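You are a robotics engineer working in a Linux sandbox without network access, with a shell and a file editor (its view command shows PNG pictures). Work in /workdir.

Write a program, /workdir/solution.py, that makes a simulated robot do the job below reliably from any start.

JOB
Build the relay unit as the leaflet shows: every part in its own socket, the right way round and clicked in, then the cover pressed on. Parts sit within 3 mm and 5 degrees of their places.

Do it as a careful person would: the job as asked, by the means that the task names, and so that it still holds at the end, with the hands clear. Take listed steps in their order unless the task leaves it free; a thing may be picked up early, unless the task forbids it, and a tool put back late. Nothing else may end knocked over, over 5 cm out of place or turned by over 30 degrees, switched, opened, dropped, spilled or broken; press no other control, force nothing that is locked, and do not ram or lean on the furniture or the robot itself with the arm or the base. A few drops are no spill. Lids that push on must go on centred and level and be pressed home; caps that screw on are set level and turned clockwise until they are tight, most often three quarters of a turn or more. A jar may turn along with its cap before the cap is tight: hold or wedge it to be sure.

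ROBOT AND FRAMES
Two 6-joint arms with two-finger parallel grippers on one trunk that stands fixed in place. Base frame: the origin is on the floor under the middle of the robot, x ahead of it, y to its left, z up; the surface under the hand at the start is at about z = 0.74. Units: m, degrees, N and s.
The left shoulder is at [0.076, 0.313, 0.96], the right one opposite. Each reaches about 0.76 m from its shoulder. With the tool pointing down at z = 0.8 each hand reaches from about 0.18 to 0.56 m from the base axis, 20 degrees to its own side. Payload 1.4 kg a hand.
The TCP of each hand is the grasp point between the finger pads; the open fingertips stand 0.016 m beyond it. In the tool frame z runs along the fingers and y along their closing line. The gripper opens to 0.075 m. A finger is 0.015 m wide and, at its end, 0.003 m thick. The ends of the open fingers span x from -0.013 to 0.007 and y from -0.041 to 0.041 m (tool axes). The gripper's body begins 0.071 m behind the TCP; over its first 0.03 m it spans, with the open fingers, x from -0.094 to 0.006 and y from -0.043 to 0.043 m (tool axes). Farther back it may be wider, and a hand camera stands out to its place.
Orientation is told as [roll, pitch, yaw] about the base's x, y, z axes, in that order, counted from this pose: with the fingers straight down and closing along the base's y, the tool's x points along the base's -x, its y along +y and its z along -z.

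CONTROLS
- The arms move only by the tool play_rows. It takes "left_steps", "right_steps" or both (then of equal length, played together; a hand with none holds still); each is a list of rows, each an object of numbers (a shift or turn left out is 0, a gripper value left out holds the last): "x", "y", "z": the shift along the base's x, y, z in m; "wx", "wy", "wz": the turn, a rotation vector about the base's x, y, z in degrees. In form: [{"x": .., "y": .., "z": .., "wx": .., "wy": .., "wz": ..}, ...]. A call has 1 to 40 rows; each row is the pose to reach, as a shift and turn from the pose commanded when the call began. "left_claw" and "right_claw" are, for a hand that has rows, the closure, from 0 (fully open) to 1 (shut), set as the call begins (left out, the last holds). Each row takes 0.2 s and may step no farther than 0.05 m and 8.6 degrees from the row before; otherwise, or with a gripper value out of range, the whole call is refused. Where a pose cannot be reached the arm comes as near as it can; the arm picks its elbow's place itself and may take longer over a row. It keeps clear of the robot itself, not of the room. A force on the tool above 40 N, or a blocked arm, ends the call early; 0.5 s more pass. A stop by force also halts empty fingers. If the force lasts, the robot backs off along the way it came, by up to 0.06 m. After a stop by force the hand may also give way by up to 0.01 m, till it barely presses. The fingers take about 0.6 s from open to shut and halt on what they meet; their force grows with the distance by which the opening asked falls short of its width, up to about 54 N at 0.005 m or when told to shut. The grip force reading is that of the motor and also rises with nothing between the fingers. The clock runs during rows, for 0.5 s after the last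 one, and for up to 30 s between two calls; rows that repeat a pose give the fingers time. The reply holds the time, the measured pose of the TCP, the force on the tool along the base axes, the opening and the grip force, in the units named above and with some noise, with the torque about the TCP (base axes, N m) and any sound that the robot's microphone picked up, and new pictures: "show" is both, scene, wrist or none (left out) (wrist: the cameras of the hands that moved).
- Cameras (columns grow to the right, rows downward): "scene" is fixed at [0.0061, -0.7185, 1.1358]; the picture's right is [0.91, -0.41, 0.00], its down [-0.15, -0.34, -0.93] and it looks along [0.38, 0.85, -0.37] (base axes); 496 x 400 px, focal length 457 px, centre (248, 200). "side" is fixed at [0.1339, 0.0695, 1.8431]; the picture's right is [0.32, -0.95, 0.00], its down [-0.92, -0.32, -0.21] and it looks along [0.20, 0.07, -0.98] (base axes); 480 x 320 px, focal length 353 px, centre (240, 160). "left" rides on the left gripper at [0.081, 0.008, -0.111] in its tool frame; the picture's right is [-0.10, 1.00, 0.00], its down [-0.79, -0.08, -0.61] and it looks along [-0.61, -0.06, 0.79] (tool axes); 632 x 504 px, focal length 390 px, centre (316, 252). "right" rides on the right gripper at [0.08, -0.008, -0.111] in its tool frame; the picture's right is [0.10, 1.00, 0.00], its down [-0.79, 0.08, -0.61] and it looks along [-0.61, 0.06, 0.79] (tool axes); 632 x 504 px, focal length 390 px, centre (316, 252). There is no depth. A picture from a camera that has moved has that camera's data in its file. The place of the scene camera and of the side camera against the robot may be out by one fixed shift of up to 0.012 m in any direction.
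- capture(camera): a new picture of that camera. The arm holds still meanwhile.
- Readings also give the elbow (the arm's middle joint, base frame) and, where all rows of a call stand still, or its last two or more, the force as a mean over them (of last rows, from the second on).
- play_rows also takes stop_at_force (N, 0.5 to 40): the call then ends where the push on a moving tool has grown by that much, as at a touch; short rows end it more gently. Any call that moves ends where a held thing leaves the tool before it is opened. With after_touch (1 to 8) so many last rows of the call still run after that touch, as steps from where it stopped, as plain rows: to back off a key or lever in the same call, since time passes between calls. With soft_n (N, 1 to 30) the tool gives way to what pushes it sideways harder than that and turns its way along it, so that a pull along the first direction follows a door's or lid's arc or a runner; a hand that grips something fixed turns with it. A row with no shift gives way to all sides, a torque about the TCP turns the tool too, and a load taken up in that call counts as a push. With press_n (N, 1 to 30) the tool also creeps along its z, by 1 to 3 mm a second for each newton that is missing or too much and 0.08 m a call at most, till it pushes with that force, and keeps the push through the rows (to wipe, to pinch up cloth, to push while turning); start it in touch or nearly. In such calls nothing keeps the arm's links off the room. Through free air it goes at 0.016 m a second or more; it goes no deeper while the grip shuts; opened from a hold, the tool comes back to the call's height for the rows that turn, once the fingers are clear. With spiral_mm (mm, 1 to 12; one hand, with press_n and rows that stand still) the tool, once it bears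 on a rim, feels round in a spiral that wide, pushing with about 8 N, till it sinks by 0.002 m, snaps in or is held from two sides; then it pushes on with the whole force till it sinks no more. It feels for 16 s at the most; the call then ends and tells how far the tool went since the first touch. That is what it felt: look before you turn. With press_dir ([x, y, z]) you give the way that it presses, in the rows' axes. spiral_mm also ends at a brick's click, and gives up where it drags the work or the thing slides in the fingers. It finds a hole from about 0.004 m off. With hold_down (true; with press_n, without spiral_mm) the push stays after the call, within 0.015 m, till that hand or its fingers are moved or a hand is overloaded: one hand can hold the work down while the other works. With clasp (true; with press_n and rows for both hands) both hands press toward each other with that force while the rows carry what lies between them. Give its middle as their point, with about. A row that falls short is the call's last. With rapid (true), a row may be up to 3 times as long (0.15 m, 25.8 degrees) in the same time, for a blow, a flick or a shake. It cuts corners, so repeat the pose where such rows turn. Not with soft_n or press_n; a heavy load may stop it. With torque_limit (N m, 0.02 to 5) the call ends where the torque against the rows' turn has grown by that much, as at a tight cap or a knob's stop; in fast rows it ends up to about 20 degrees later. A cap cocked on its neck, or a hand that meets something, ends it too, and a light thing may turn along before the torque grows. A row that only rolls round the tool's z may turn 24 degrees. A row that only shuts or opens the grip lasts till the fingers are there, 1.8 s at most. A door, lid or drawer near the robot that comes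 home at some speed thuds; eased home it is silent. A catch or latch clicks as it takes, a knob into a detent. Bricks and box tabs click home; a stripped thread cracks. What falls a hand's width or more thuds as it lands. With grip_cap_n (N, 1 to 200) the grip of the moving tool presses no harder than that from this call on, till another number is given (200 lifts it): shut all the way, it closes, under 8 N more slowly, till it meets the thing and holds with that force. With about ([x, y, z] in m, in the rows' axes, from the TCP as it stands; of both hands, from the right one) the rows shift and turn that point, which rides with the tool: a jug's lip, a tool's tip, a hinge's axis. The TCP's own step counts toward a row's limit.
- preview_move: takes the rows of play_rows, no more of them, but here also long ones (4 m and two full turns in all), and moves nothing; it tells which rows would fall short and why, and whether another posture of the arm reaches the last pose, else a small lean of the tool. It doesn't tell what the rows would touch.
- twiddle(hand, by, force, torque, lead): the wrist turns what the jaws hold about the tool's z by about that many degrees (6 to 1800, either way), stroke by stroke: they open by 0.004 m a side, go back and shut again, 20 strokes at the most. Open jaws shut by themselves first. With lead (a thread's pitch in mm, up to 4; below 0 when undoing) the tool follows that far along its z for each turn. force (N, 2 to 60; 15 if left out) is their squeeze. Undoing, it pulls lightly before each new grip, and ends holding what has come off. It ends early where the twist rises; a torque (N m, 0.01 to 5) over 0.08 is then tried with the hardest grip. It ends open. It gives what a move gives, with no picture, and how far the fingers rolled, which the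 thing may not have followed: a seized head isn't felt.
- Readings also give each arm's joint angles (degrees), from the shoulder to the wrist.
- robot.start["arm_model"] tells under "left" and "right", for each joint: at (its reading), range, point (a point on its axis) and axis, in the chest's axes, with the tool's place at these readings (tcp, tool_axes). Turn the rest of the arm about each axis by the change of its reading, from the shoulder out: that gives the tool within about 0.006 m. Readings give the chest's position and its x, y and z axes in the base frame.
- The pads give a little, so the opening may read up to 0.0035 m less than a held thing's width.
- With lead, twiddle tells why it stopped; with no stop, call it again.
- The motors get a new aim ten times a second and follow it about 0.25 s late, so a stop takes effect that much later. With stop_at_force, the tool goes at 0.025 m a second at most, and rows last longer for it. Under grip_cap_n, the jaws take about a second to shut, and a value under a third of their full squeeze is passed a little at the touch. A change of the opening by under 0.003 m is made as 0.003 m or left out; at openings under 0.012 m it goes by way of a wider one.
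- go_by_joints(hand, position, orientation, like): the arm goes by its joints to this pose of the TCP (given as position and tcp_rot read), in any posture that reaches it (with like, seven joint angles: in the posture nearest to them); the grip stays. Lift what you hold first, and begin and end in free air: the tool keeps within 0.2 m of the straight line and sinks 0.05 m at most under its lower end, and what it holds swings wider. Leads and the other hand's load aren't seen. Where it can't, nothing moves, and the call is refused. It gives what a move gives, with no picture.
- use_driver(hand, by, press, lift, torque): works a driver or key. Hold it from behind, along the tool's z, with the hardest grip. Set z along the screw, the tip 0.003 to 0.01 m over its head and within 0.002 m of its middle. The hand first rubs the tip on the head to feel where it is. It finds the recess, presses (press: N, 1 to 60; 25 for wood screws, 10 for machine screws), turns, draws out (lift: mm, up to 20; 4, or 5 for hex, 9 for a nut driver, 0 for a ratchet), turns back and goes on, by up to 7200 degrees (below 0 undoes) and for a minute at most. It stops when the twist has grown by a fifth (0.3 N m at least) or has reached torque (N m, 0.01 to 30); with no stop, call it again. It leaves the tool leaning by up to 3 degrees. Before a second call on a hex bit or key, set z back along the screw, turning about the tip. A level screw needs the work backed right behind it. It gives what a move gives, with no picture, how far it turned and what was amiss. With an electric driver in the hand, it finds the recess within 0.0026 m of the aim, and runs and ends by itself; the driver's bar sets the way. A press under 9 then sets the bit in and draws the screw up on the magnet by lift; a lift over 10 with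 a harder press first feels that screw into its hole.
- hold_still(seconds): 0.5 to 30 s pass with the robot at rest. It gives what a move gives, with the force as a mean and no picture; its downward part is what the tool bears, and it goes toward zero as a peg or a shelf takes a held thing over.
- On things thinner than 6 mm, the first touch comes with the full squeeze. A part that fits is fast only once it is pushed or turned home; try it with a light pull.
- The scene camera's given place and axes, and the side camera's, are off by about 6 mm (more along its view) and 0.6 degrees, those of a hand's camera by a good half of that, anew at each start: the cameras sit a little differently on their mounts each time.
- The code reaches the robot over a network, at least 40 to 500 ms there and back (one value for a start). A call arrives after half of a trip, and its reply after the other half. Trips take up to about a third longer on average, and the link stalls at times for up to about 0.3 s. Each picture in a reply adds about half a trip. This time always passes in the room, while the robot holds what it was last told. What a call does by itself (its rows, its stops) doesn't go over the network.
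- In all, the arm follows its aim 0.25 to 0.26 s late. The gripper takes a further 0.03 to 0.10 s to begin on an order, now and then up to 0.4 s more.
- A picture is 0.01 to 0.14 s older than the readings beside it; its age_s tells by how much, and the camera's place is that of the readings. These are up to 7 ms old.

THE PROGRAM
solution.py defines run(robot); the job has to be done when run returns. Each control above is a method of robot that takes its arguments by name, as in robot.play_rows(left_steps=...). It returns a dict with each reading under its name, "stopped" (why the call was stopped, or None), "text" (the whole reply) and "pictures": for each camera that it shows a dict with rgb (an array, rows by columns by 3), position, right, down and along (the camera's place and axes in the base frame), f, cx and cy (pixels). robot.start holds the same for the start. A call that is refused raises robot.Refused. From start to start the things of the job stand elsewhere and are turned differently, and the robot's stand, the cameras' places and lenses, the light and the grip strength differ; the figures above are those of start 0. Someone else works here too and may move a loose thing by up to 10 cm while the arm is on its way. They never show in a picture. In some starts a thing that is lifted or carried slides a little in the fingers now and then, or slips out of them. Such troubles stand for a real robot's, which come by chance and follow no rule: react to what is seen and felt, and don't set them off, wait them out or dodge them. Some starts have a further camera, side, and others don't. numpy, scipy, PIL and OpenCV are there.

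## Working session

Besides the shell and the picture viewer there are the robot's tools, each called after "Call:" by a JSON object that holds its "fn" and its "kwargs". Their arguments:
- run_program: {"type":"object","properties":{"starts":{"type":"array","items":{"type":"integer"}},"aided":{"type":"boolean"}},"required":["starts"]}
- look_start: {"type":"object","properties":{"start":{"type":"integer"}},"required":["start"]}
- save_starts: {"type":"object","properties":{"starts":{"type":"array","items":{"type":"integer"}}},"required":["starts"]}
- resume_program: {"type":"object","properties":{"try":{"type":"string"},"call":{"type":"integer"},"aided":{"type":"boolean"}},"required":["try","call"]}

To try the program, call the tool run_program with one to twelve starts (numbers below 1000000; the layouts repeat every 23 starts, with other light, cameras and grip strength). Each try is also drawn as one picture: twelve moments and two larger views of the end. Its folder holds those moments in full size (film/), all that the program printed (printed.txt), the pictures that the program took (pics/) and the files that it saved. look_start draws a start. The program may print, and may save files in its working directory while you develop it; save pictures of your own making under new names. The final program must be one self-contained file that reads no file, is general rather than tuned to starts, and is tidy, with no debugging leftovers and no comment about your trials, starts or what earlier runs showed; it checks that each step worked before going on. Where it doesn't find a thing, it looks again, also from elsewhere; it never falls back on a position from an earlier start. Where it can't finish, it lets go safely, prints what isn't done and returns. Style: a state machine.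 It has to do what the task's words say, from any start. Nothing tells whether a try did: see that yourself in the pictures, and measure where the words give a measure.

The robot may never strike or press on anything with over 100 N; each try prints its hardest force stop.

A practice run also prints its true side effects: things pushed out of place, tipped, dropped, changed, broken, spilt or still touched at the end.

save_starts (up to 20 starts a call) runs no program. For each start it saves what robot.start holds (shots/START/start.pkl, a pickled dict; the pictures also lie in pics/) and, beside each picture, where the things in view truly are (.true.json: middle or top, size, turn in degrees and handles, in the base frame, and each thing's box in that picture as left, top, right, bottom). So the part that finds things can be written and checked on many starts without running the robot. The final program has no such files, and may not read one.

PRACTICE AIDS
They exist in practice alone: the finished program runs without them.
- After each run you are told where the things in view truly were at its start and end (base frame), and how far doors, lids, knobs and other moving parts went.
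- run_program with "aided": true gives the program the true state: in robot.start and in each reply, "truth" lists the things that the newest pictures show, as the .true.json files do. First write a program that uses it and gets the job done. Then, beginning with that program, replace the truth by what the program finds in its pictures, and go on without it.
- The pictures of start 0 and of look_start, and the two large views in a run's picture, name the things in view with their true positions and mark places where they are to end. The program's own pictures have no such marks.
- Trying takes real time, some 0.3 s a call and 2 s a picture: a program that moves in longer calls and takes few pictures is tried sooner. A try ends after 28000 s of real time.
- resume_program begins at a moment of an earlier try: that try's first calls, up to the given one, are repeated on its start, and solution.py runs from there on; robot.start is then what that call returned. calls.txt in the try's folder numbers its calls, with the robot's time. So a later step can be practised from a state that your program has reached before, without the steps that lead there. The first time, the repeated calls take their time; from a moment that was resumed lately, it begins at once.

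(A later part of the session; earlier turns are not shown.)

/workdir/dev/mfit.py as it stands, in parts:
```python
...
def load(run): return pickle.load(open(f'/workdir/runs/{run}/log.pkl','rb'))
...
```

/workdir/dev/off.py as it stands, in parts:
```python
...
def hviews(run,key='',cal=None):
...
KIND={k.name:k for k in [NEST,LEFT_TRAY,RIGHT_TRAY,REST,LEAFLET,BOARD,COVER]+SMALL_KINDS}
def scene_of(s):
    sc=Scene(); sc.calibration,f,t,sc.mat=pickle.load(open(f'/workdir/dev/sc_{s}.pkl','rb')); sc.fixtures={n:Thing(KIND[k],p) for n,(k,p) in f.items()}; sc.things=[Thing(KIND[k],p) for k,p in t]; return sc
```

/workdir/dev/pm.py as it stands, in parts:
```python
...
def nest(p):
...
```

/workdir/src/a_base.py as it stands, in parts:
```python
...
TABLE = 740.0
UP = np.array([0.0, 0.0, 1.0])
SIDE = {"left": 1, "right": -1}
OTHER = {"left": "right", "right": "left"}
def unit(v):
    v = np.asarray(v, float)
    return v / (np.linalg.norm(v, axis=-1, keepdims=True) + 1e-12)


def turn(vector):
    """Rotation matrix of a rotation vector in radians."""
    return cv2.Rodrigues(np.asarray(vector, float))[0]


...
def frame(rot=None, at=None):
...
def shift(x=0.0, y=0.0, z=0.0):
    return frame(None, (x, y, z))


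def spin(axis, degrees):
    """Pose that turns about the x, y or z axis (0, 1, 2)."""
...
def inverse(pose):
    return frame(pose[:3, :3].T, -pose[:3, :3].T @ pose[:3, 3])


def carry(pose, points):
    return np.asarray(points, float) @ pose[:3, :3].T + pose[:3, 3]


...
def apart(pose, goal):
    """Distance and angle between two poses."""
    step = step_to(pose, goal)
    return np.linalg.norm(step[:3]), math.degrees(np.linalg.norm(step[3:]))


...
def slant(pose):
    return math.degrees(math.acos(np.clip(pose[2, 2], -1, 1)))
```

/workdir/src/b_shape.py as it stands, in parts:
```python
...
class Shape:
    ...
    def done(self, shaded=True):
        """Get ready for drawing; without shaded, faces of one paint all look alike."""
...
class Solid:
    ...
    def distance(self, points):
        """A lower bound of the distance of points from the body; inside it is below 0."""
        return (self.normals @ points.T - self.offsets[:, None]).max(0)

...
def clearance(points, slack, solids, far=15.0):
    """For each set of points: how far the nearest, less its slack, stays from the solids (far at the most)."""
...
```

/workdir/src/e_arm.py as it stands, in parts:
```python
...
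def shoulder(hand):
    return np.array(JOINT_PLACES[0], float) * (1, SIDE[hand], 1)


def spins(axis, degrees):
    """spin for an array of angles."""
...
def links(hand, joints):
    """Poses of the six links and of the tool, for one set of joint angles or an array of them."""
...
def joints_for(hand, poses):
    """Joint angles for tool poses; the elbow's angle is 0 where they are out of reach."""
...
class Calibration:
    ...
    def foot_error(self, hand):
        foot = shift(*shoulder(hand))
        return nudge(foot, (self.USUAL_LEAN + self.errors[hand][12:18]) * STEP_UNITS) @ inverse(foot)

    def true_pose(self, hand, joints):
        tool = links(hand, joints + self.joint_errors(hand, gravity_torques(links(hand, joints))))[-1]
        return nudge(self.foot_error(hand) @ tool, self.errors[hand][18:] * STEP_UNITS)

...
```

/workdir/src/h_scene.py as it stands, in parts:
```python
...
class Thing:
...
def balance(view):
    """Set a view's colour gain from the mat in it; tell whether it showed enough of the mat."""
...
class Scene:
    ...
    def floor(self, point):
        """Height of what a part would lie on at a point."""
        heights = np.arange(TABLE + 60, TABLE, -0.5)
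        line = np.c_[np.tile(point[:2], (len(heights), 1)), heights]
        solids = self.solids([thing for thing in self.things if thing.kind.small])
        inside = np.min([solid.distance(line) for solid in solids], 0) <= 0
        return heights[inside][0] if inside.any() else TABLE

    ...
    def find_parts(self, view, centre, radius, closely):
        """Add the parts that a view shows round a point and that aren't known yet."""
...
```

View /workdir/start0/pics/000_side.png

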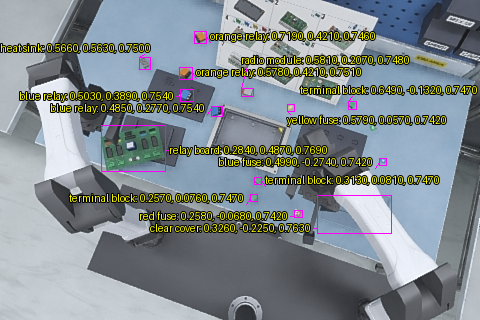

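View /workdir/start0/pics/000_scene.png

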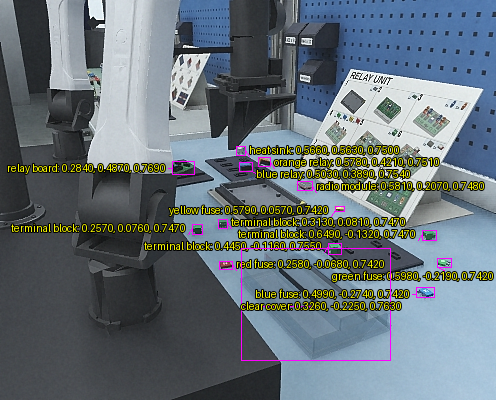

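```bash
cd /workdir && df -h . | tail -1 && du -sh runs && cat > src/i_reach.py <<'EOF'
from h_scene import *

# ----------------------------------------------------------------------------- room to move

FURNITURE = [box(3000, 3000, TABLE - 200, TABLE), box(308, 860, 860, 895, 4), box(90, 90, 895, 1000, 60, 300),
             box(90, 90, 895, 1000, 60, -300)]
BODY = [box(104, 116, -93, -59, -42), box(64, 64, -190, -93, -44), box(50, 56, -143, -93, 88), box(90, 26, -136, -112, 25)]
# Balls that stand for the limbs: number of the link, place in it, radius.
LIMBS = ([(1, (0, 0, z), 48) for z in (140, 200, 264)] + [(2, (-55, 0, z), 42) for z in (50, 110, 170)]
         + [(3, (0, 0, 0), 45), (4, (0, 0, 0), 42), (6, (-42, 0, -85), 70), (6, (88, 0, -118), 38)])
LIMB_RADII = np.array([radius for _, _, radius in LIMBS], float)


def gripper_cloud():
    """Points on the gripper, the play that each needs, and the side of the finger that carries it (0: none)."""
    rows = []
    for z in (16, 13, 9.5, 5.5, 1, -4, -10, -17, -25, -35, -47):
        front, back, inner, outer = (np.interp(-z, -FINGER[:, 0], column) for column in FINGER.T[1:])
        for x in np.linspace(back, front, min(6, math.ceil((front - back) / 4) + 1)):
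            rows += [(x, side * y, z, 0.03 * (16 - z), side) for side in (-1, 1) for y in (inner, outer)]
    rows += [(*point, 3, 0) for solid in BODY for point in solid.skin(45)]
    rows = np.array(rows, np.float32)
    return rows[:, :3], rows[:, 3], rows[:, 4]


CLOUD, CLOUD_PLAY, CLOUD_SIDE = gripper_cloud()


def carry_all(poses, points):
    """carry for an array of poses."""
    poses = poses.astype(np.float32)
    return points.astype(np.float32) @ poses[:, :3, :3].transpose(0, 2, 1) + poses[:, None, :3, 3]


def inverses(poses):
    out = np.tile(np.eye(4), (len(poses), 1, 1))
    out[:, :3, :3] = poses[:, :3, :3].transpose(0, 2, 1)
    out[:, :3, 3:] = -out[:, :3, :3] @ poses[:, :3, 3:]
    return out


def moved(poses, offsets):
    out = poses.copy()
    out[..., :3, 3] += offsets
    return out


def gripper_points(poses, openings):
    spread = np.multiply.outer(np.broadcast_to(openings, len(poses)) / 2, CLOUD_SIDE).astype(np.float32)
    return carry_all(poses, CLOUD) + spread[..., None] * poses[:, None, :3, 1].astype(np.float32)


def gripper_distance(points, openings):
    """A lower bound of the distance from the gripper, for sets of points in its frame."""
    x, y, z = np.ascontiguousarray(np.moveaxis(points, -1, 0))
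    y, depth = np.abs(y), 16 - z
    across = y - np.reshape(openings, (-1, 1)).astype(np.float32) / 2
    back, outer = np.minimum(-4.3 - 0.84 * depth, 36.3 - 1.65 * depth), np.maximum(1.3 + 0.17 * depth, 0.37 * depth - 4.3)
    least = functools.reduce(np.maximum, (-depth, depth - 78, x - 8, (back - x) * 0.76, -across, across - outer))
    for solid in BODY:
        (left, _, low), (right, side, high) = solid.low.tolist(), solid.high.tolist()
        least = np.minimum(least, functools.reduce(np.maximum, (left - x, x - right, y - side, low - z, z - high)))
    return least


def limb_points(hand, joints):
    chain = links(hand, joints)
    return np.stack([chain[link][..., :3, :] @ (*place, 1) for link, place, _ in LIMBS], -2)


def strain(joints):
    """Cost of postures: none in the middle of the joints' ranges, infinite at their ends and with a straight elbow."""
    margins = np.minimum(joints - LOW_LIMIT, HIGH_LIMIT - joints)
    margins[..., 2] = np.minimum(margins[..., 2], (joints[..., 2] - 26) * 0.55)
    margins[..., 4] = (margins[..., 4] - 6) * 0.6
    cost = (np.maximum(20 - margins, 0) ** 2).sum(-1) / 100
    return np.where(margins.min(-1) > 3, cost, np.inf)


def tight(room, least):
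    """Cost of having little room."""
    return np.where(room >= least, (1.3 * least / np.maximum(room, least)) ** 2, np.inf)


class Arm:
    """One arm: its readings, the pose that it aims at, its camera's mount and what it holds."""

    def __init__(self, name, calibration):
        self.name, self.calibration = name, calibration
        self.reading = self.aim = self.nominal_mount = self.mount = None
        self.opening = OPEN
        self.held = self.grasp = None

    @property
    def tool(self):
        return self.calibration.true_pose(self.name, joints_for(self.name, self.reading))

    @property
    def home(self):
        return shift(280, SIDE[self.name] * 430, TABLE + 210) @ spin(2, SIDE[self.name] * 30) @ spin(1, 180)

    def joints(self, poses):
        return joints_for(self.name, inverse(self.calibration.foot_error(self.name)) @ poses)

    def poses(self, joints):
        return self.calibration.foot_error(self.name) @ links(self.name, joints)[-1]

    def strain(self, poses):
        return strain(self.joints(poses) - self.calibration.errors[self.name][:6])

    def room(self, poses, openings, solids, far=15.0):
        """How far the gripper and the limbs stay from solids at each pose."""
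        limbs = limb_points(self.name, self.joints(poses))[:, :-2]
        return np.minimum(clearance(gripper_points(poses, openings), CLOUD_PLAY, solids, far),
                          clearance(limbs, LIMB_RADII[:-2], solids, far))

    def load_room(self, poses, solids, far=15.0):
        """The same for the thing that is held."""
        if self.held is None:
            return np.full(len(poses), far)
        return clearance(carry_all(poses @ inverse(self.grasp.pose), self.held.kind.skin), 0.0, solids, far)

    def room_to(self, other, poses):
        """How far it stays from the other arm."""
        points = gripper_points(inverse(other.tool) @ poses, self.opening)
        grippers = (gripper_distance(points, other.opening) - CLOUD_PLAY).min(1)
        return np.minimum(grippers, limb_room(self, poses, other, other.tool[None]))

    def courses(self, start, goal):
        """Ways by the joints from one pose to another, raised more and more, as functions of the share done."""
        first, last = self.joints(start), self.joints(goal)

        def course(lift, shares):
            poses = self.poses(first + shares[:, None] * (last - first))
            inward = unit((shoulder(self.name) - poses[:, :3, 3]) * (1, 1, 0))
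            stretch = np.clip(np.linalg.norm((poses[:, :3, 3] - shoulder(self.name))[:, :2], axis=1) / 200 - 1.5, 0, 1)
            rise = lift * np.sin(math.pi / 2 * np.minimum(1, 4 * np.minimum(shares, 1 - shares)))
            return moved(poses, rise[:, None] * (UP + stretch[:, None] * inward))

        return [functools.partial(course, lift) for lift in (0, 30, 70, 120)]

    def way(self, start, goal, solids, other):
        """Poses along a free way to a goal, or None."""
        shares = np.linspace(0, 1, 61)
        for course in self.courses(start, goal):
            poses = course(shares)
            room = np.min([self.room(poses, self.opening, solids, 30), self.load_room(poses, solids, 30),
                           self.room_to(other, poses)], 0)
            gone, left = (np.linalg.norm(poses[:, :3, 3] - pose[:3, 3], axis=1) for pose in (start, goal))
            needed = np.minimum(22, np.minimum(0.8 * room[0] + 0.15 * gone, 0.8 * room[-1] + 0.15 * left) - 1)
            joints = self.joints(poses)
            if (room >= needed).all() and ((joints > LOW_LIMIT - 2) & (joints < HIGH_LIMIT + 2)).all():
                steps = np.array([apart(a, b) for a, b in zip(poses, poses[1:])]) / (34, 6.5)
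                effort = np.r_[0, np.cumsum(np.maximum(steps.max(1), np.abs(np.diff(joints, axis=0)).max(1) / 9) + 1e-6)]
                marks = np.linspace(0, effort[-1], math.ceil(effort[-1]) + 1)[1:]
                return list(course(np.interp(marks, effort, shares)))
        return None

    def viewpoints(self, point, distance, solids, earlier):
        """Tool poses from which the camera sees a point beyond the fingers, and their costs.

        Views from the earlier camera places cost more.
        """
        x, y, _ = point - shoulder(self.name)
        grid = np.array(list(itertools.product(range(-60, 61, 20), range(-30, 41, 10), range(-90, 91, 30), (1, 1.25, 1.6))))
        turns = spins(2, grid[:, 0]) @ spins(1, 180 - grid[:, 1]) @ spins(2, grid[:, 0] + grid[:, 2])
        turns = spin(2, math.degrees(math.atan2(y, x))) @ turns
        camera = inverse(self.mount)
        ray = camera[:3, :3] @ unit((0, -0.31, 1))
        sight = turns[:, :3, :3] @ ray
        eyes = point - sight * distance * grid[:, 3:]
        poses = moved(turns, eyes - turns[:, :3, :3] @ camera[:3, 3])
        costs = self.strain(poses) + 5 * (grid[:, 3] - 1) + 12 * (sight[:, 2] + 0.88) ** 2 + (grid[:, 2] / 150) ** 2
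        for eye in earlier:
            costs += 5 * np.exp(-(np.linalg.norm(sight - unit(point - eye), axis=1) / 0.45) ** 2)
        good = np.argsort(costs)[:min(200, np.isfinite(costs).sum())]
        lines = point - sight[good, None] * np.linspace(12, 150, 30)[:, None]
        blocked = clearance(lines, 0.0, [solid for solid in solids if solid.distance(point[None])[0] > 3], 8.0) < 2
        return poses[good], costs[good] + 4 * blocked + tight(self.room(poses[good], self.opening, solids, 30), 14)


def limb_room(arm, poses, other, other_poses):
    """How far the limbs of two arms stay from each other and from the other gripper."""
    own, theirs = limb_points(arm.name, arm.joints(poses)), limb_points(other.name, other.joints(other_poses))
    gaps = np.linalg.norm(own[:, :, None] - theirs[:, None], axis=3) - LIMB_RADII - LIMB_RADII[:, None]
    gaps[:, -2:, -2:] = np.inf
    return gaps.min((1, 2))
EOF
cat > src/j_plan.py <<'EOF'
from i_reach import *

# ----------------------------------------------------------------------------- choosing grasps

TIP = np.array([1.4, 0.0, 16.0])
LEAST_OPENING = 12.5


class Grasps:
    """Ways to hold a thing: the tool's pose in its frame, the number of the grip, its width, touch and cost."""

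    def __init__(self, kind, pose, grip):
        self.kind, self.pose, self.grip = kind, pose, grip
        self.width, self.touch, self.cost = np.zeros(len(grip)), np.zeros((len(grip), 3)), np.zeros(len(grip))
        for number, (axis, solid) in enumerate(kind.grips):
            own, size = grip == number, solid.high - solid.low
            counts = np.where(np.arange(3) == axis, 1, np.clip(np.round(size), 3, 40)).astype(int)
            face = solid.low + size * (np.argwhere(np.ones(counts)) + 0.5) / counts
            x, _, z = np.moveaxis(carry_all(inverses(pose[own]), face), -1, 0)
            pad = np.clip(np.min([15.8 - z, 7.5 - x, (x + 17.5 - 0.84 * z) * 0.76, z + 12], 0) / 1.5, 0, 1) + 1e-9
            area = pad.mean(1) * size.prod() / size[axis]
            self.width[own], self.touch[own] = size[axis], pad @ face / pad.sum(1, keepdims=True)
            self.cost[own] = (35 if kind.small else 150) / area

    def __getitem__(self, index):
        some = copy.copy(self)
        for name in ("pose", "grip", "width", "touch", "cost"):
            setattr(some, name, getattr(self, name)[index])
        return some

    def opened(self, by):
        return np.clip(self.width + by, LEAST_OPENING, OPEN)


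@functools.lru_cache(maxsize=None)
def grasps_of(kind):
    poses, grips = [], []
    for number, (axis, solid) in enumerate(kind.grips):
        size, first, second = solid.high - solid.low, (axis + 1) % 3, (axis + 2) % 3
        counts = np.where(np.arange(3) == axis, 1, np.clip(np.round(size / 3.2), 2, 8) + 1).astype(int)
        tips = np.array(list(itertools.product(*(np.linspace(low, high, count) if count > 1 else [(low + high) / 2]
                                                 for low, high, count in zip(solid.low, solid.high, counts)))))
        for angle, flip in itertools.product(range(0, 360, 15), (0, 180)):
            rot = (spin(axis, angle) @ frame(np.eye(3)[:, [second, axis, first]]) @ spin(2, flip))[:3, :3]
            poses += [frame(rot, tip - rot @ TIP) for tip in tips]
            grips += [number] * len(tips)
    grasps = Grasps(kind, np.array(poses), np.array(grips))
    grasps = grasps[grasps.cost < 1.8]
    skin = np.concatenate([solid.skin(3 if kind.small else 8) for solid in kind.solids])
    room = [gripper_distance(carry_all(inverses(some.pose), skin), some.width + 2.2).min(1)
            for some in (grasps[i:i + 200] for i in range(0, len(grasps.cost), 200))]
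    return grasps[np.concatenate(room) > 1.0]


def way_out(poses):
    """The direction in which the tool leaves a thing on the bench: between upward and backward."""
    return unit(UP - poses[..., :3, 2])


def pair_room(giver, takers):
    """How far two grippers stay from each other while one takes a thing over from the other."""
    local = inverse(giver.pose) @ takers.pose
    room = np.where(local[:, 2, 2] < 0.65, 8.0, 0.0)
    for theirs, own, gap in ((0, 9, 0), (0, 0, 0), (8, 0, 0), (0, 9, 12), (8, 0, -12), (0, 9, 30), (8, 0, -30)):
        left = np.nonzero(room > 1.0)[0]
        poses = shift(z=max(-gap, 0)) @ local[left] @ shift(z=-max(gap, 0))
        widths = takers[left].opened(own) if own else takers.width[left]
        width = giver.opened(theirs) if theirs else giver.width
        gaps = gripper_distance(gripper_points(poses, widths), width) - CLOUD_PLAY
        if gap == 0:
            gaps = np.minimum(gaps, gripper_distance(gripper_points(inverses(poses), width), widths) - CLOUD_PLAY)
        room[left] = np.minimum(room[left], gaps.min(1, initial=8.0))
    return room


class Plan:
    """What to do with a thing once an arm has it in a grasp: the next state, and the pose to bring it to."""

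    def __init__(self, cost=np.inf, arm=None, grasp=None, state=None, pose=None, taker=None):
        self.cost, self.arm, self.grasp, self.state, self.pose, self.taker = cost, arm, grasp, state, pose, taker


class Planner:
    """Finds the cheapest way to get one thing into its seat."""

    HAND_OVER, SET_DOWN = 2.0, 3.0
    MEETING_TURNS = np.array([spin(2, yaw) @ spin(0, roll) @ spin(1, pitch) for yaw in range(-45, 46, 15)
                              for roll in range(-45, 46, 15) for pitch in range(0, 360, 15)])

    def __init__(self, scene, arms, thing, seat):
        self.scene, self.arms, self.kind, self.seat = scene, arms, thing.kind, seat
        self.solids = FURNITURE + scene.solids([thing])
        self.grasps = grasps_of(self.kind)
        self.takers = {}

    def posture(self, arm, poses, backs):
        """Cost of the arm's posture and of its camera's view, at poses and on the way there."""
        eye = unit(poses[:, :3, :3] @ (inverse(arm.mount)[:3, 3] - TIP))
        costs = np.maximum(arm.strain(poses), arm.strain(moved(poses, backs)) / 2) + 6 * np.maximum(0.6 - eye[:, 2], 0) ** 2
        return np.where(poses[:, 2, 2] < -0.5, costs + 2.5 * (1 + poses[:, 2, 2]), np.inf)

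    def pick_costs(self, arm, pose, grasps):
        """Cost of taking the thing from a pose by each grasp, and how far to open for it."""
        poses = pose @ grasps.pose
        costs, openings = self.posture(arm, poses, 35 * way_out(poses)) + grasps.cost, grasps.opened(14)
        solids = self.solids + [solid.at(pose) for solid in self.kind.solids]
        good = np.nonzero(np.isfinite(costs))[0]
        costs[good] += tight(arm.room(moved(poses[good], 1.8 * UP), grasps.width[good], self.solids, 6.0), 1.2)
        good = np.nonzero(np.isfinite(costs))[0]
        extra = np.full(len(good), np.inf)
        for by in (14, 9, 6):
            some = np.nonzero(extra > (4 / by) ** 2)[0]
            rooms = [arm.room(moved(poses[good[some]], 1.8 * UP + gap * way_out(poses[good[some]])),
                              grasps.opened(by)[good[some]], solids, 6.0) for gap in (0, 14)]
            cost = tight(np.minimum(*rooms), 1.2) / 2 + (4 / by) ** 2
            better = cost < extra[some]
            extra[some[better]], openings[good[some[better]]] = cost[better], grasps.opened(by)[good[some[better]]]
        costs[good] += extra
        return costs, openings

    def place_costs(self, arm, grasps):
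        """Cost of putting the thing into its seat by each grasp, and the seat's twin that has this cost."""
        table = []
        for twin in self.kind.twins:
            poses = self.seat @ twin @ grasps.pose
            lever = np.linalg.norm(grasps.touch[:, :2], axis=1) / (0.4 * self.kind.radius)
            costs = self.posture(arm, poses, 35 * UP) + grasps.cost + lever ** 2
            for openings, lift in ((grasps.width, 0), (grasps.opened(6), 0), (grasps.opened(6), 14)):
                good = np.nonzero(np.isfinite(costs))[0]
                costs[good] += tight(arm.room(moved(poses[good], lift * UP), openings[good], self.solids, 8.0), 1.2) / 2
            table.append(costs)
        return np.min(table, 0), np.argmin(table, 0)

    def meeting(self, arm, giver, taker):
        """Cost and pose of the thing at which the other arm can take it over."""
        other = self.arms[OTHER[arm.name]]
        across = unit(SIDE[arm.name] * (taker.pose[:3, 2] - giver.pose[:3, 2]))
        square = unit(np.cross(across, giver.pose[:3, 0] + 0.3 * giver.pose[:3, 1]))
        turns = self.MEETING_TURNS @ frame([square, across, np.cross(square, across)]) @ shift(*-self.kind.shape.middle)
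        poses = np.concatenate([shift(x, y, TABLE + z) @ turns for x, y, z in (
            (330, 0, 100), (330, 0, 170), (400, 0, 130), (340, 70, 130), (340, -70, 130))])
        costs = (poses[:, 2, 3] - TABLE) / 400
        for hand, grasp, back in ((arm, giver, 0), (other, taker, 0), (arm, giver, 50), (other, taker, 60)):
            good = np.nonzero(np.isfinite(costs))[0]
            costs[good] += hand.strain(poses[good] @ grasp.pose @ shift(z=-back)) / 2
        good = np.argsort(costs)[:min(150, np.isfinite(costs).sum())]
        if len(good) == 0:
            return np.inf, None
        own, theirs = poses[good] @ giver.pose, poses[good] @ taker.pose
        room = np.min([arm.room(own, giver.opened(8), self.solids, 40), other.room(theirs, taker.opened(9), self.solids, 40),
                       clearance(carry_all(poses[good], self.kind.skin), 0.0, self.solids, 40),
                       limb_room(arm, own, other, theirs)], 0)
        costs = costs[good] + tight(room, 14) / 2
        return costs.min(), poses[good[costs.argmin()]]

    def hand_overs(self, arm, grasps, costs, best):
        """The best plan with a hand-over from one of these grasps, if it beats the best so far."""
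        other = self.arms[OTHER[arm.name]]
        if other.name not in self.takers:
            ends = self.place_costs(other, self.grasps)[0]
            chosen = varied(self.grasps, ends, 260)
            self.takers[other.name] = self.grasps[chosen], ends[chosen] + self.HAND_OVER
        takers, ends = self.takers[other.name]
        pairs = []
        for i in varied(grasps, costs, 70):
            bound = min([best.cost] + [pair[0] + 2 for pair in pairs])
            near = np.nonzero(costs[i] + ends < bound)[0]
            totals = costs[i] + ends[near] + 1.5 * tight(pair_room(grasps[i], takers[near]), 1.3)
            pairs += [(totals[k], i, near[k]) for k in varied(takers[near], totals, 6, 1e3)]
        tried = set()
        for total, i, j in sorted(pairs):
            turns = np.round(np.r_[grasps.pose[i, :3, :3], takers.pose[j, :3, :3]] * 9).astype(int).tobytes()
            if total < best.cost and turns not in tried and len(tried) < 40:
                tried.add(turns)
                cost, pose = self.meeting(arm, grasps[i], takers[j])
                if total + cost < best.cost:
                    best = Plan(total + cost, arm, grasps[i], "hand over", pose, takers[j])
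        return best

    def onward(self, starts):
        """The best plan that inserts or hands over, from (arm, grasps, costs so far) triples."""
        best = Plan()
        for arm, grasps, costs in starts:
            ends, twins = self.place_costs(arm, grasps)
            i = np.argmin(costs + ends)
            if costs[i] + ends[i] < best.cost:
                best = Plan(costs[i] + ends[i], arm, grasps[i], "insert", self.seat @ self.kind.twins[twins[i]])
        for arm, grasps, costs in sorted(starts, key=lambda start: start[2].min()):
            best = self.hand_overs(arm, grasps, costs, best)
        return best

    def picks(self, pose):
        """For each arm that can take the thing from a pose: the arm, its grasps and their costs."""
        starts = []
        for arm in self.arms.values():
            costs = self.pick_costs(arm, pose, self.grasps)[0]
            good = np.isfinite(costs)
            if good.any():
                starts.append((arm, self.grasps[good], costs[good]))
        return starts


def varied(grasps, costs, count, cell=6.0):
    """Numbers of the cheapest grasps, the best first, of which no two have the same turn and nearly the same place."""
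    order = np.argsort(costs)[:np.isfinite(costs).sum()]
    keys = np.c_[np.round(grasps.pose[order, :3, 1:3].reshape(-1, 6) * 9), np.round(grasps.touch[order] / cell)]
    return order[np.sort(np.unique(keys, axis=0, return_index=True)[1])[:count]]
EOF
sed -i '1i import copy' src/a_base.py
cat > dev/t25.py <<'EOF'
"survey parts -> cached scenes with parts"
from t19 import *
for s in map(int,sys.argv[1:]):
    sc=scene_of(s); V=hviews(f'006_start{s}','',sc.calibration)
    for v in V: balance(v)
    for radius in(250,450):
        for v in sorted(V,key=lambda v:v.pose[2,3]): sc.find_parts(v,v.pose[:3,3],radius,False)
    pickle.dump(([(t.kind.name,t.pose) for t in sc.things],{v.hand:v.mount for v in V}),open(f'/workdir/dev/scp_{s}.pkl','wb')); print(s,len(sc.things),flush=True)
EOF
cd dev && (python t25.py 0 1 2 3 4 5 & python t25.py 6 7 8 9 10 11; wait)
```

```text
/dev/vda        252G  2.6G   79G   4% /
995M	runs
0 16
6 16
7 16
1 16
8 16
2 15
9 16
10 16
3 17
11 16
4 16
5 16
```

```bash
cd /workdir/dev && sed -i 's/^from h_scene import \*/from j_plan import */' off.py && cat > t26.py <<'EOF'
"planner statistics"
from off import *
np.set_printoptions(precision=1,suppress=True,linewidth=170)
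def setup(s):
    sc=scene_of(s); T,M=pickle.load(open(f'/workdir/dev/scp_{s}.pkl','rb')); sc.things=[Thing(KIND[k],p) for k,p in T]
    arms={h:Arm(h,sc.calibration) for h in SIDE}
    for h in SIDE: arms[h].mount=M[h]
    return sc,arms
STEPS=[(BOARD,None)]+[(RELAYS[c],(x,0)) for c,x in zip(RELAY_COLOURS,COLUMNS)]+[(FUSES[c],(x,39)) for c,x in zip(FUSE_COLOURS,COLUMNS)]+[(BLOCK,(x,-42.05)) for x in COLUMNS]+[(SINK,(0,-41)),(RADIO,(0,39)),(COVER,None)]
def snap(sc,t):
    z=t.pose[2,:3]; i=np.abs(z).argmax()
    if t.kind.small and abs(z[i])>.9 and t.kind is not SINK:
        a=t.pose[:3,i]*np.sign(z[i]); m=t.middle; t.pose=shift(*m)@frame(turn(np.cross(a,UP)))@shift(*-m)@t.pose
    if t.kind.small: t.pose=shift(z=sc.floor(t.middle)-carry(t.pose,t.kind.shape.points)[:,2].min())@t.pose
def tilt(T): return 180-slant(T)
if __name__=='__main__':
  for k in SMALL_KINDS[1:3]+SMALL_KINDS[-3:]+[BOARD,COVER]:
    t0=time.time(); print(k.name,len(grasps_of(k).cost),'%.1fs'%(time.time()-t0),end='; ')
  print(len(CLOUD))
  for s in map(int,sys.argv[1:]):
    sc,arms=setup(s); nest=sc.fixtures['nest'].pose; B=nest@shift(z=23); print('start',s,nest[:2,3])
    for t in sc.things: snap(sc,t)
    for kind,xy in STEPS:
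        c=[t for t in sc.things if t.kind is kind and not t.seated]
        if not c: continue
        t=c[0]; seat=B@shift(*xy) if xy else B; t0=time.time()
        P=Planner(sc,arms,t,seat); st=P.picks(t.pose); p=P.onward(st)
        txt=f'{p.arm.name[0]} {p.state} {p.cost:.1f} tilt {tilt(t.pose@p.grasp.pose):.0f}>{tilt(p.pose@p.grasp.pose):.0f}' if p.arm else 'NONE'
        if p.taker: txt+=f' room {pair_room(p.grasp,P.grasps[np.nonzero((P.grasps.pose==p.taker.pose).all((1,2)))[0]])[0]:.1f} z{p.pose[2,3]-TABLE:.0f}'
        r=min(np.linalg.norm((t.middle-shoulder(h))[:2]) for h in SIDE)
        print(f'  {kind.name:14s} r{r:.0f} up{t.pose[2,:3].round(0)+0} picks',[(a.name[0],round(float(c.min()),1)) for a,g,c in st],txt,'%.1fs'%(time.time()-t0))
        t.pose=seat; t.seated=True
EOF
python t26.py 0 1 2
```

```text
blue relay 4416 0.1s; red fuse 1572 0.0s; terminal block 1880 0.0s; heat sink 3700 0.1s; radio module 852 0.1s; board 1541 0.2s; cover 352 0.1s; 356
start 0 [425.9 157. ]
  board          r283 up[0. 0. 1.] picks [('l', 0.6)] l insert 1.1 tilt 0>0 0.1s
  orange relay   r522 up[1. 0. 0.] picks [('l', 2.5)] NONE 0.1s
  blue relay     r440 up[1. 0. 0.] picks [('l', 0.8)] NONE 0.1s
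  blue relay     r415 up[1. 0. 0.] picks [('l', 1.1)] l hand over 6.2 tilt 1>45 room 1.9 z121 0.1s
  orange relay   r659 up[1. 0. 0.] picks [] NONE 0.0s
  red fuse       r307 up[0. 1. 0.] picks [('l', 2.0), ('r', 2.0)] NONE 0.1s
  yellow fuse    r564 up[0. 1. 0.] picks [] NONE 0.0s
  blue fuse      r443 up[0. 1. 0.] picks [('r', 2.1)] NONE 0.1s
  green fuse     r548 up[0. 1. 0.] picks [('r', 3.9)] NONE 0.1s
  terminal block r429 up[0. 1. 0.] picks [('l', 1.1), ('r', 0.6)] NONE 0.1s
  terminal block r327 up[0. 1. 0.] picks [('l', 0.5), ('r', 0.6)] l hand over 7.8 tilt 15>54 room 3.3 z169 0.1s
  terminal block r293 up[0. 1. 0.] picks [('l', 0.7), ('r', 0.7)] NONE 0.1s
  terminal block r616 up[0. 1. 0.] picks [] NONE 0.0s
  heat sink      r555 up[-1.  0.  0.] picks [('l', 0.9)] l hand over 5.3 tilt 33>60 room 5.2 z125 0.1s
  radio module   r519 up[0. 0. 1.] picks [('l', 1.1)] l insert 2.5 tilt 15>15 0.0s
  cover          r278 up[0. 0. 1.] picks [('l', 1.5), ('r', 0.8)] l insert 3.2 tilt 30>30 0.1s
start 1 [434.6  -6. ]
  board          r300 up[0. 0. 1.] picks [('l', 0.6), ('r', 1.7)] l insert 1.4 tilt 15>15 0.2s
  orange relay   r448 up[0. 0. 1.] picks [('l', 0.3)] l insert 0.6 tilt 0>0 0.1s
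  blue relay     r487 up[1. 0. 0.] picks [('l', 0.6)] l hand over 3.8 tilt 0>48 room 4.9 z121 0.2s
  blue relay     r443 up[0. 0. 1.] picks [('l', 0.3)] l insert 0.9 tilt 15>15 0.2s
  orange relay   r379 up[1. 0. 0.] picks [('l', 0.5)] l hand over 3.6 tilt 0>48 room 5.2 z121 0.2s
  red fuse       r576 up[0. 1. 0.] picks [('r', 3.9)] NONE 0.1s
  yellow fuse    r428 up[0. 1. 0.] picks [('r', 2.6)] NONE 0.0s
  blue fuse      r439 up[0. 1. 0.] picks [] NONE 0.0s
  green fuse     r574 up[0. 1. 0.] picks [] NONE 0.0s
  terminal block r351 up[-1.  0.  0.] picks [('l', 0.7), ('r', 0.6)] r hand over 6.5 tilt 30>68 room 3.6 z124 0.1s
  terminal block r511 up[0. 1. 0.] picks [('r', 1.0)] NONE 0.0s
  terminal block r516 up[1. 0. 0.] picks [('r', 0.7)] r hand over 7.3 tilt 30>80 room 2.4 z125 0.1s
  terminal block r373 up[0. 1. 0.] picks [('r', 0.5)] r hand over 5.5 tilt 15>39 room 2.9 z126 0.1s
  heat sink      r540 up[0. 1. 0.] picks [('l', 0.6)] l hand over 4.2 tilt 20>44 room 5.9 z124 0.2s
  radio module   r516 up[0. 0. 1.] picks [('l', 1.4)] l insert 3.9 tilt 15>15 0.0s
  cover          r242 up[0. 0. 1.] picks [('l', 3.4), ('r', 0.8)] r insert 2.1 tilt 0>0 0.1s
start 2 [438.4 148.5]
  board          r305 up[0. 0. 1.] picks [('l', 0.6)] l insert 1.1 tilt 1>0 0.1s
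  orange relay   r517 up[1. 0. 0.] picks [('l', 1.1)] NONE 0.0s
  blue relay     r471 up[1. 0. 0.] picks [('l', 0.7)] NONE 0.1s
  blue relay     r611 up[1. 0. 0.] picks [] NONE 0.0s
  orange relay   r414 up[1. 0. 0.] picks [('l', 0.5)] l hand over 4.8 tilt 0>31 room 4.2 z122 0.1s
  red fuse       r558 up[0. 1. 0.] picks [('l', 3.9)] NONE 0.0s
  yellow fuse    r310 up[0. 1. 0.] picks [('r', 2.0)] NONE 0.1s
  blue fuse      r658 up[0. 1. 0.] picks [] NONE 0.0s
  green fuse     r307 up[0. 1. 0.] picks [('l', 3.3)] NONE 0.0s
  terminal block r524 up[0. 1. 0.] picks [('l', 1.1), ('r', 0.9)] NONE 0.1s
  terminal block r491 up[0. 1. 0.] picks [('r', 0.8)] NONE 0.0s
  terminal block r619 up[0. 1. 0.] picks [('l', 3.8)] NONE 0.0s
  terminal block r634 up[0. 1. 0.] picks [] NONE 0.0s
  radio module   r496 up[0. 0. 1.] picks [('l', 1.1)] l insert 2.8 tilt 15>15 0.0s
  cover          r320 up[0. 0. 1.] picks [('l', 0.8), ('r', 0.8)] l insert 1.9 tilt 1>0 0.2s
```

```bash
cd /workdir/dev && cat > t27.py <<'EOF'
from t26 import *
for s in map(int,sys.argv[1:]):
    sc,arms=setup(s); nest=sc.fixtures['nest'].pose; B=nest@shift(z=23); print('start',s,nest[:2,3])
    for t in sc.things: snap(sc,t)
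    for kind,xy in STEPS:
        c=[t for t in sc.things if t.kind is kind and not t.seated]
        if not c: continue
        t=c[0]; seat=B@shift(*xy) if xy else B
        P=Planner(sc,arms,t,seat); st=P.picks(t.pose); E={h:P.place_costs(a,P.grasps)[0] for h,a in arms.items()}
        txt=' '.join(f'{h[0]}:{np.isfinite(e).sum()}/{e.min():.1f}' for h,e in E.items())
        for a,g,c in st:
            e=E[OTHER[a.name]]; tk=P.grasps[np.isfinite(e)]
            if len(tk.cost):
                R=np.array([pair_room(g[i],tk) for i in range(len(c))]); ii,jj=np.nonzero(R>1.3); k=np.random.permutation(len(ii))[:60]
                txt+=f' | {a.name[0]} picks {len(c)} pairs {len(ii)} max {R.max():.1f} meet {sum(np.isfinite(P.meeting(a,g[ii[q]],tk[jj[q]])[0]) for q in k)}/{len(k)}'
        print(f'  {kind.name:14s} up{t.pose[2,:3].round(0)+0}',txt)
        t.pose=seat; t.seated=True
EOF
python t27.py 0 1
```

```text
start 0 [425.9 157. ]
  board          up[0. 0. 1.] l:594/0.5 r:87/2.2 | l picks 513 pairs 30 max 7.9 meet 30/30
  orange relay   up[1. 0. 0.] l:516/0.2 r:7/4.2 | l picks 29 pairs 0 max 0.0 meet 0/0
  blue relay     up[1. 0. 0.] l:420/0.2 r:23/2.3 | l picks 119 pairs 0 max 0.0 meet 0/0
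  blue relay     up[1. 0. 0.] l:408/0.2 r:132/0.9 | l picks 59 pairs 296 max 8.0 meet 60/60
  orange relay   up[1. 0. 0.] l:302/0.2 r:155/0.7
  red fuse       up[0. 1. 0.] l:246/0.7 r:0/inf | r picks 8 pairs 78 max 4.8 meet 60/60
  yellow fuse    up[0. 1. 0.] l:204/0.7 r:0/inf
  blue fuse      up[0. 1. 0.] l:208/0.7 r:30/2.6 | r picks 5 pairs 0 max 0.9 meet 0/0
  green fuse     up[0. 1. 0.] l:160/0.7 r:58/1.7 | r picks 3 pairs 0 max 0.8 meet 0/0
  terminal block up[0. 1. 0.] l:160/0.6 r:0/inf | r picks 64 pairs 197 max 4.6 meet 60/60
  terminal block up[0. 1. 0.] l:128/0.6 r:19/2.6 | l picks 105 pairs 118 max 5.4 meet 60/60 | r picks 51 pairs 167 max 4.6 meet 60/60
  terminal block up[0. 1. 0.] l:125/0.6 r:52/1.3 | l picks 13 pairs 12 max 4.3 meet 12/12 | r picks 36 pairs 30 max 4.3 meet 30/30
  terminal block up[0. 1. 0.] l:97/0.6 r:55/0.9
  heat sink      up[-1.  0.  0.] l:564/0.4 r:180/1.1 | l picks 92 pairs 2742 max 8.0 meet 57/60
  radio module   up[0. 0. 1.] l:58/1.2 r:0/inf
  cover          up[0. 0. 1.] l:284/0.6 r:78/2.5 | l picks 31 pairs 301 max 8.0 meet 60/60 | r picks 251 pairs 1675 max 8.0 meet 60/60
start 1 [434.6  -6. ]
  board          up[0. 0. 1.] l:278/0.6 r:301/0.6 | l picks 583 pairs 30 max 7.9 meet 30/30 | r picks 68 pairs 0 max 0.0 meet 0/0
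  orange relay   up[0. 0. 1.] l:378/0.2 r:187/0.8 | l picks 561 pairs 0 max 0.3 meet 0/0
  blue relay     up[1. 0. 0.] l:275/0.3 r:198/0.4 | l picks 169 pairs 4142 max 8.0 meet 60/60
  blue relay     up[0. 0. 1.] l:191/0.5 r:347/0.3 | l picks 675 pairs 60 max 5.0 meet 60/60
  orange relay   up[1. 0. 0.] l:144/0.7 r:351/0.2 | l picks 94 pairs 5150 max 8.0 meet 60/60
  red fuse       up[0. 1. 0.] l:240/0.8 r:36/1.4 | r picks 1 pairs 0 max 0.8 meet 0/0
  yellow fuse    up[0. 1. 0.] l:150/0.8 r:86/1.2 | r picks 5 pairs 62 max 4.8 meet 60/60
  blue fuse      up[0. 1. 0.] l:58/1.3 r:232/0.8
  green fuse     up[0. 1. 0.] l:34/1.6 r:244/0.7
  terminal block up[-1.  0.  0.] l:126/0.6 r:46/0.8 | l picks 57 pairs 113 max 5.9 meet 60/60 | r picks 65 pairs 297 max 6.1 meet 60/60
  terminal block up[0. 1. 0.] l:84/0.7 r:67/1.2 | r picks 28 pairs 41 max 4.1 meet 41/41
  terminal block up[1. 0. 0.] l:65/1.3 r:96/0.7 | r picks 37 pairs 216 max 7.3 meet 57/60
  terminal block up[0. 1. 0.] l:46/0.8 r:109/0.6 | r picks 58 pairs 151 max 5.2 meet 60/60
  heat sink      up[0. 1. 0.] l:446/0.4 r:436/0.4 | l picks 28 pairs 1717 max 8.0 meet 60/60
  radio module   up[0. 0. 1.] l:15/1.8 r:22/1.6 | l picks 41 pairs 0 max 0.0 meet 0/0
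  cover          up[0. 0. 1.] l:194/1.0 r:178/1.0 | l picks 11 pairs 277 max 8.0 meet 60/60 | r picks 219 pairs 2337 max 8.0 meet 60/60
```

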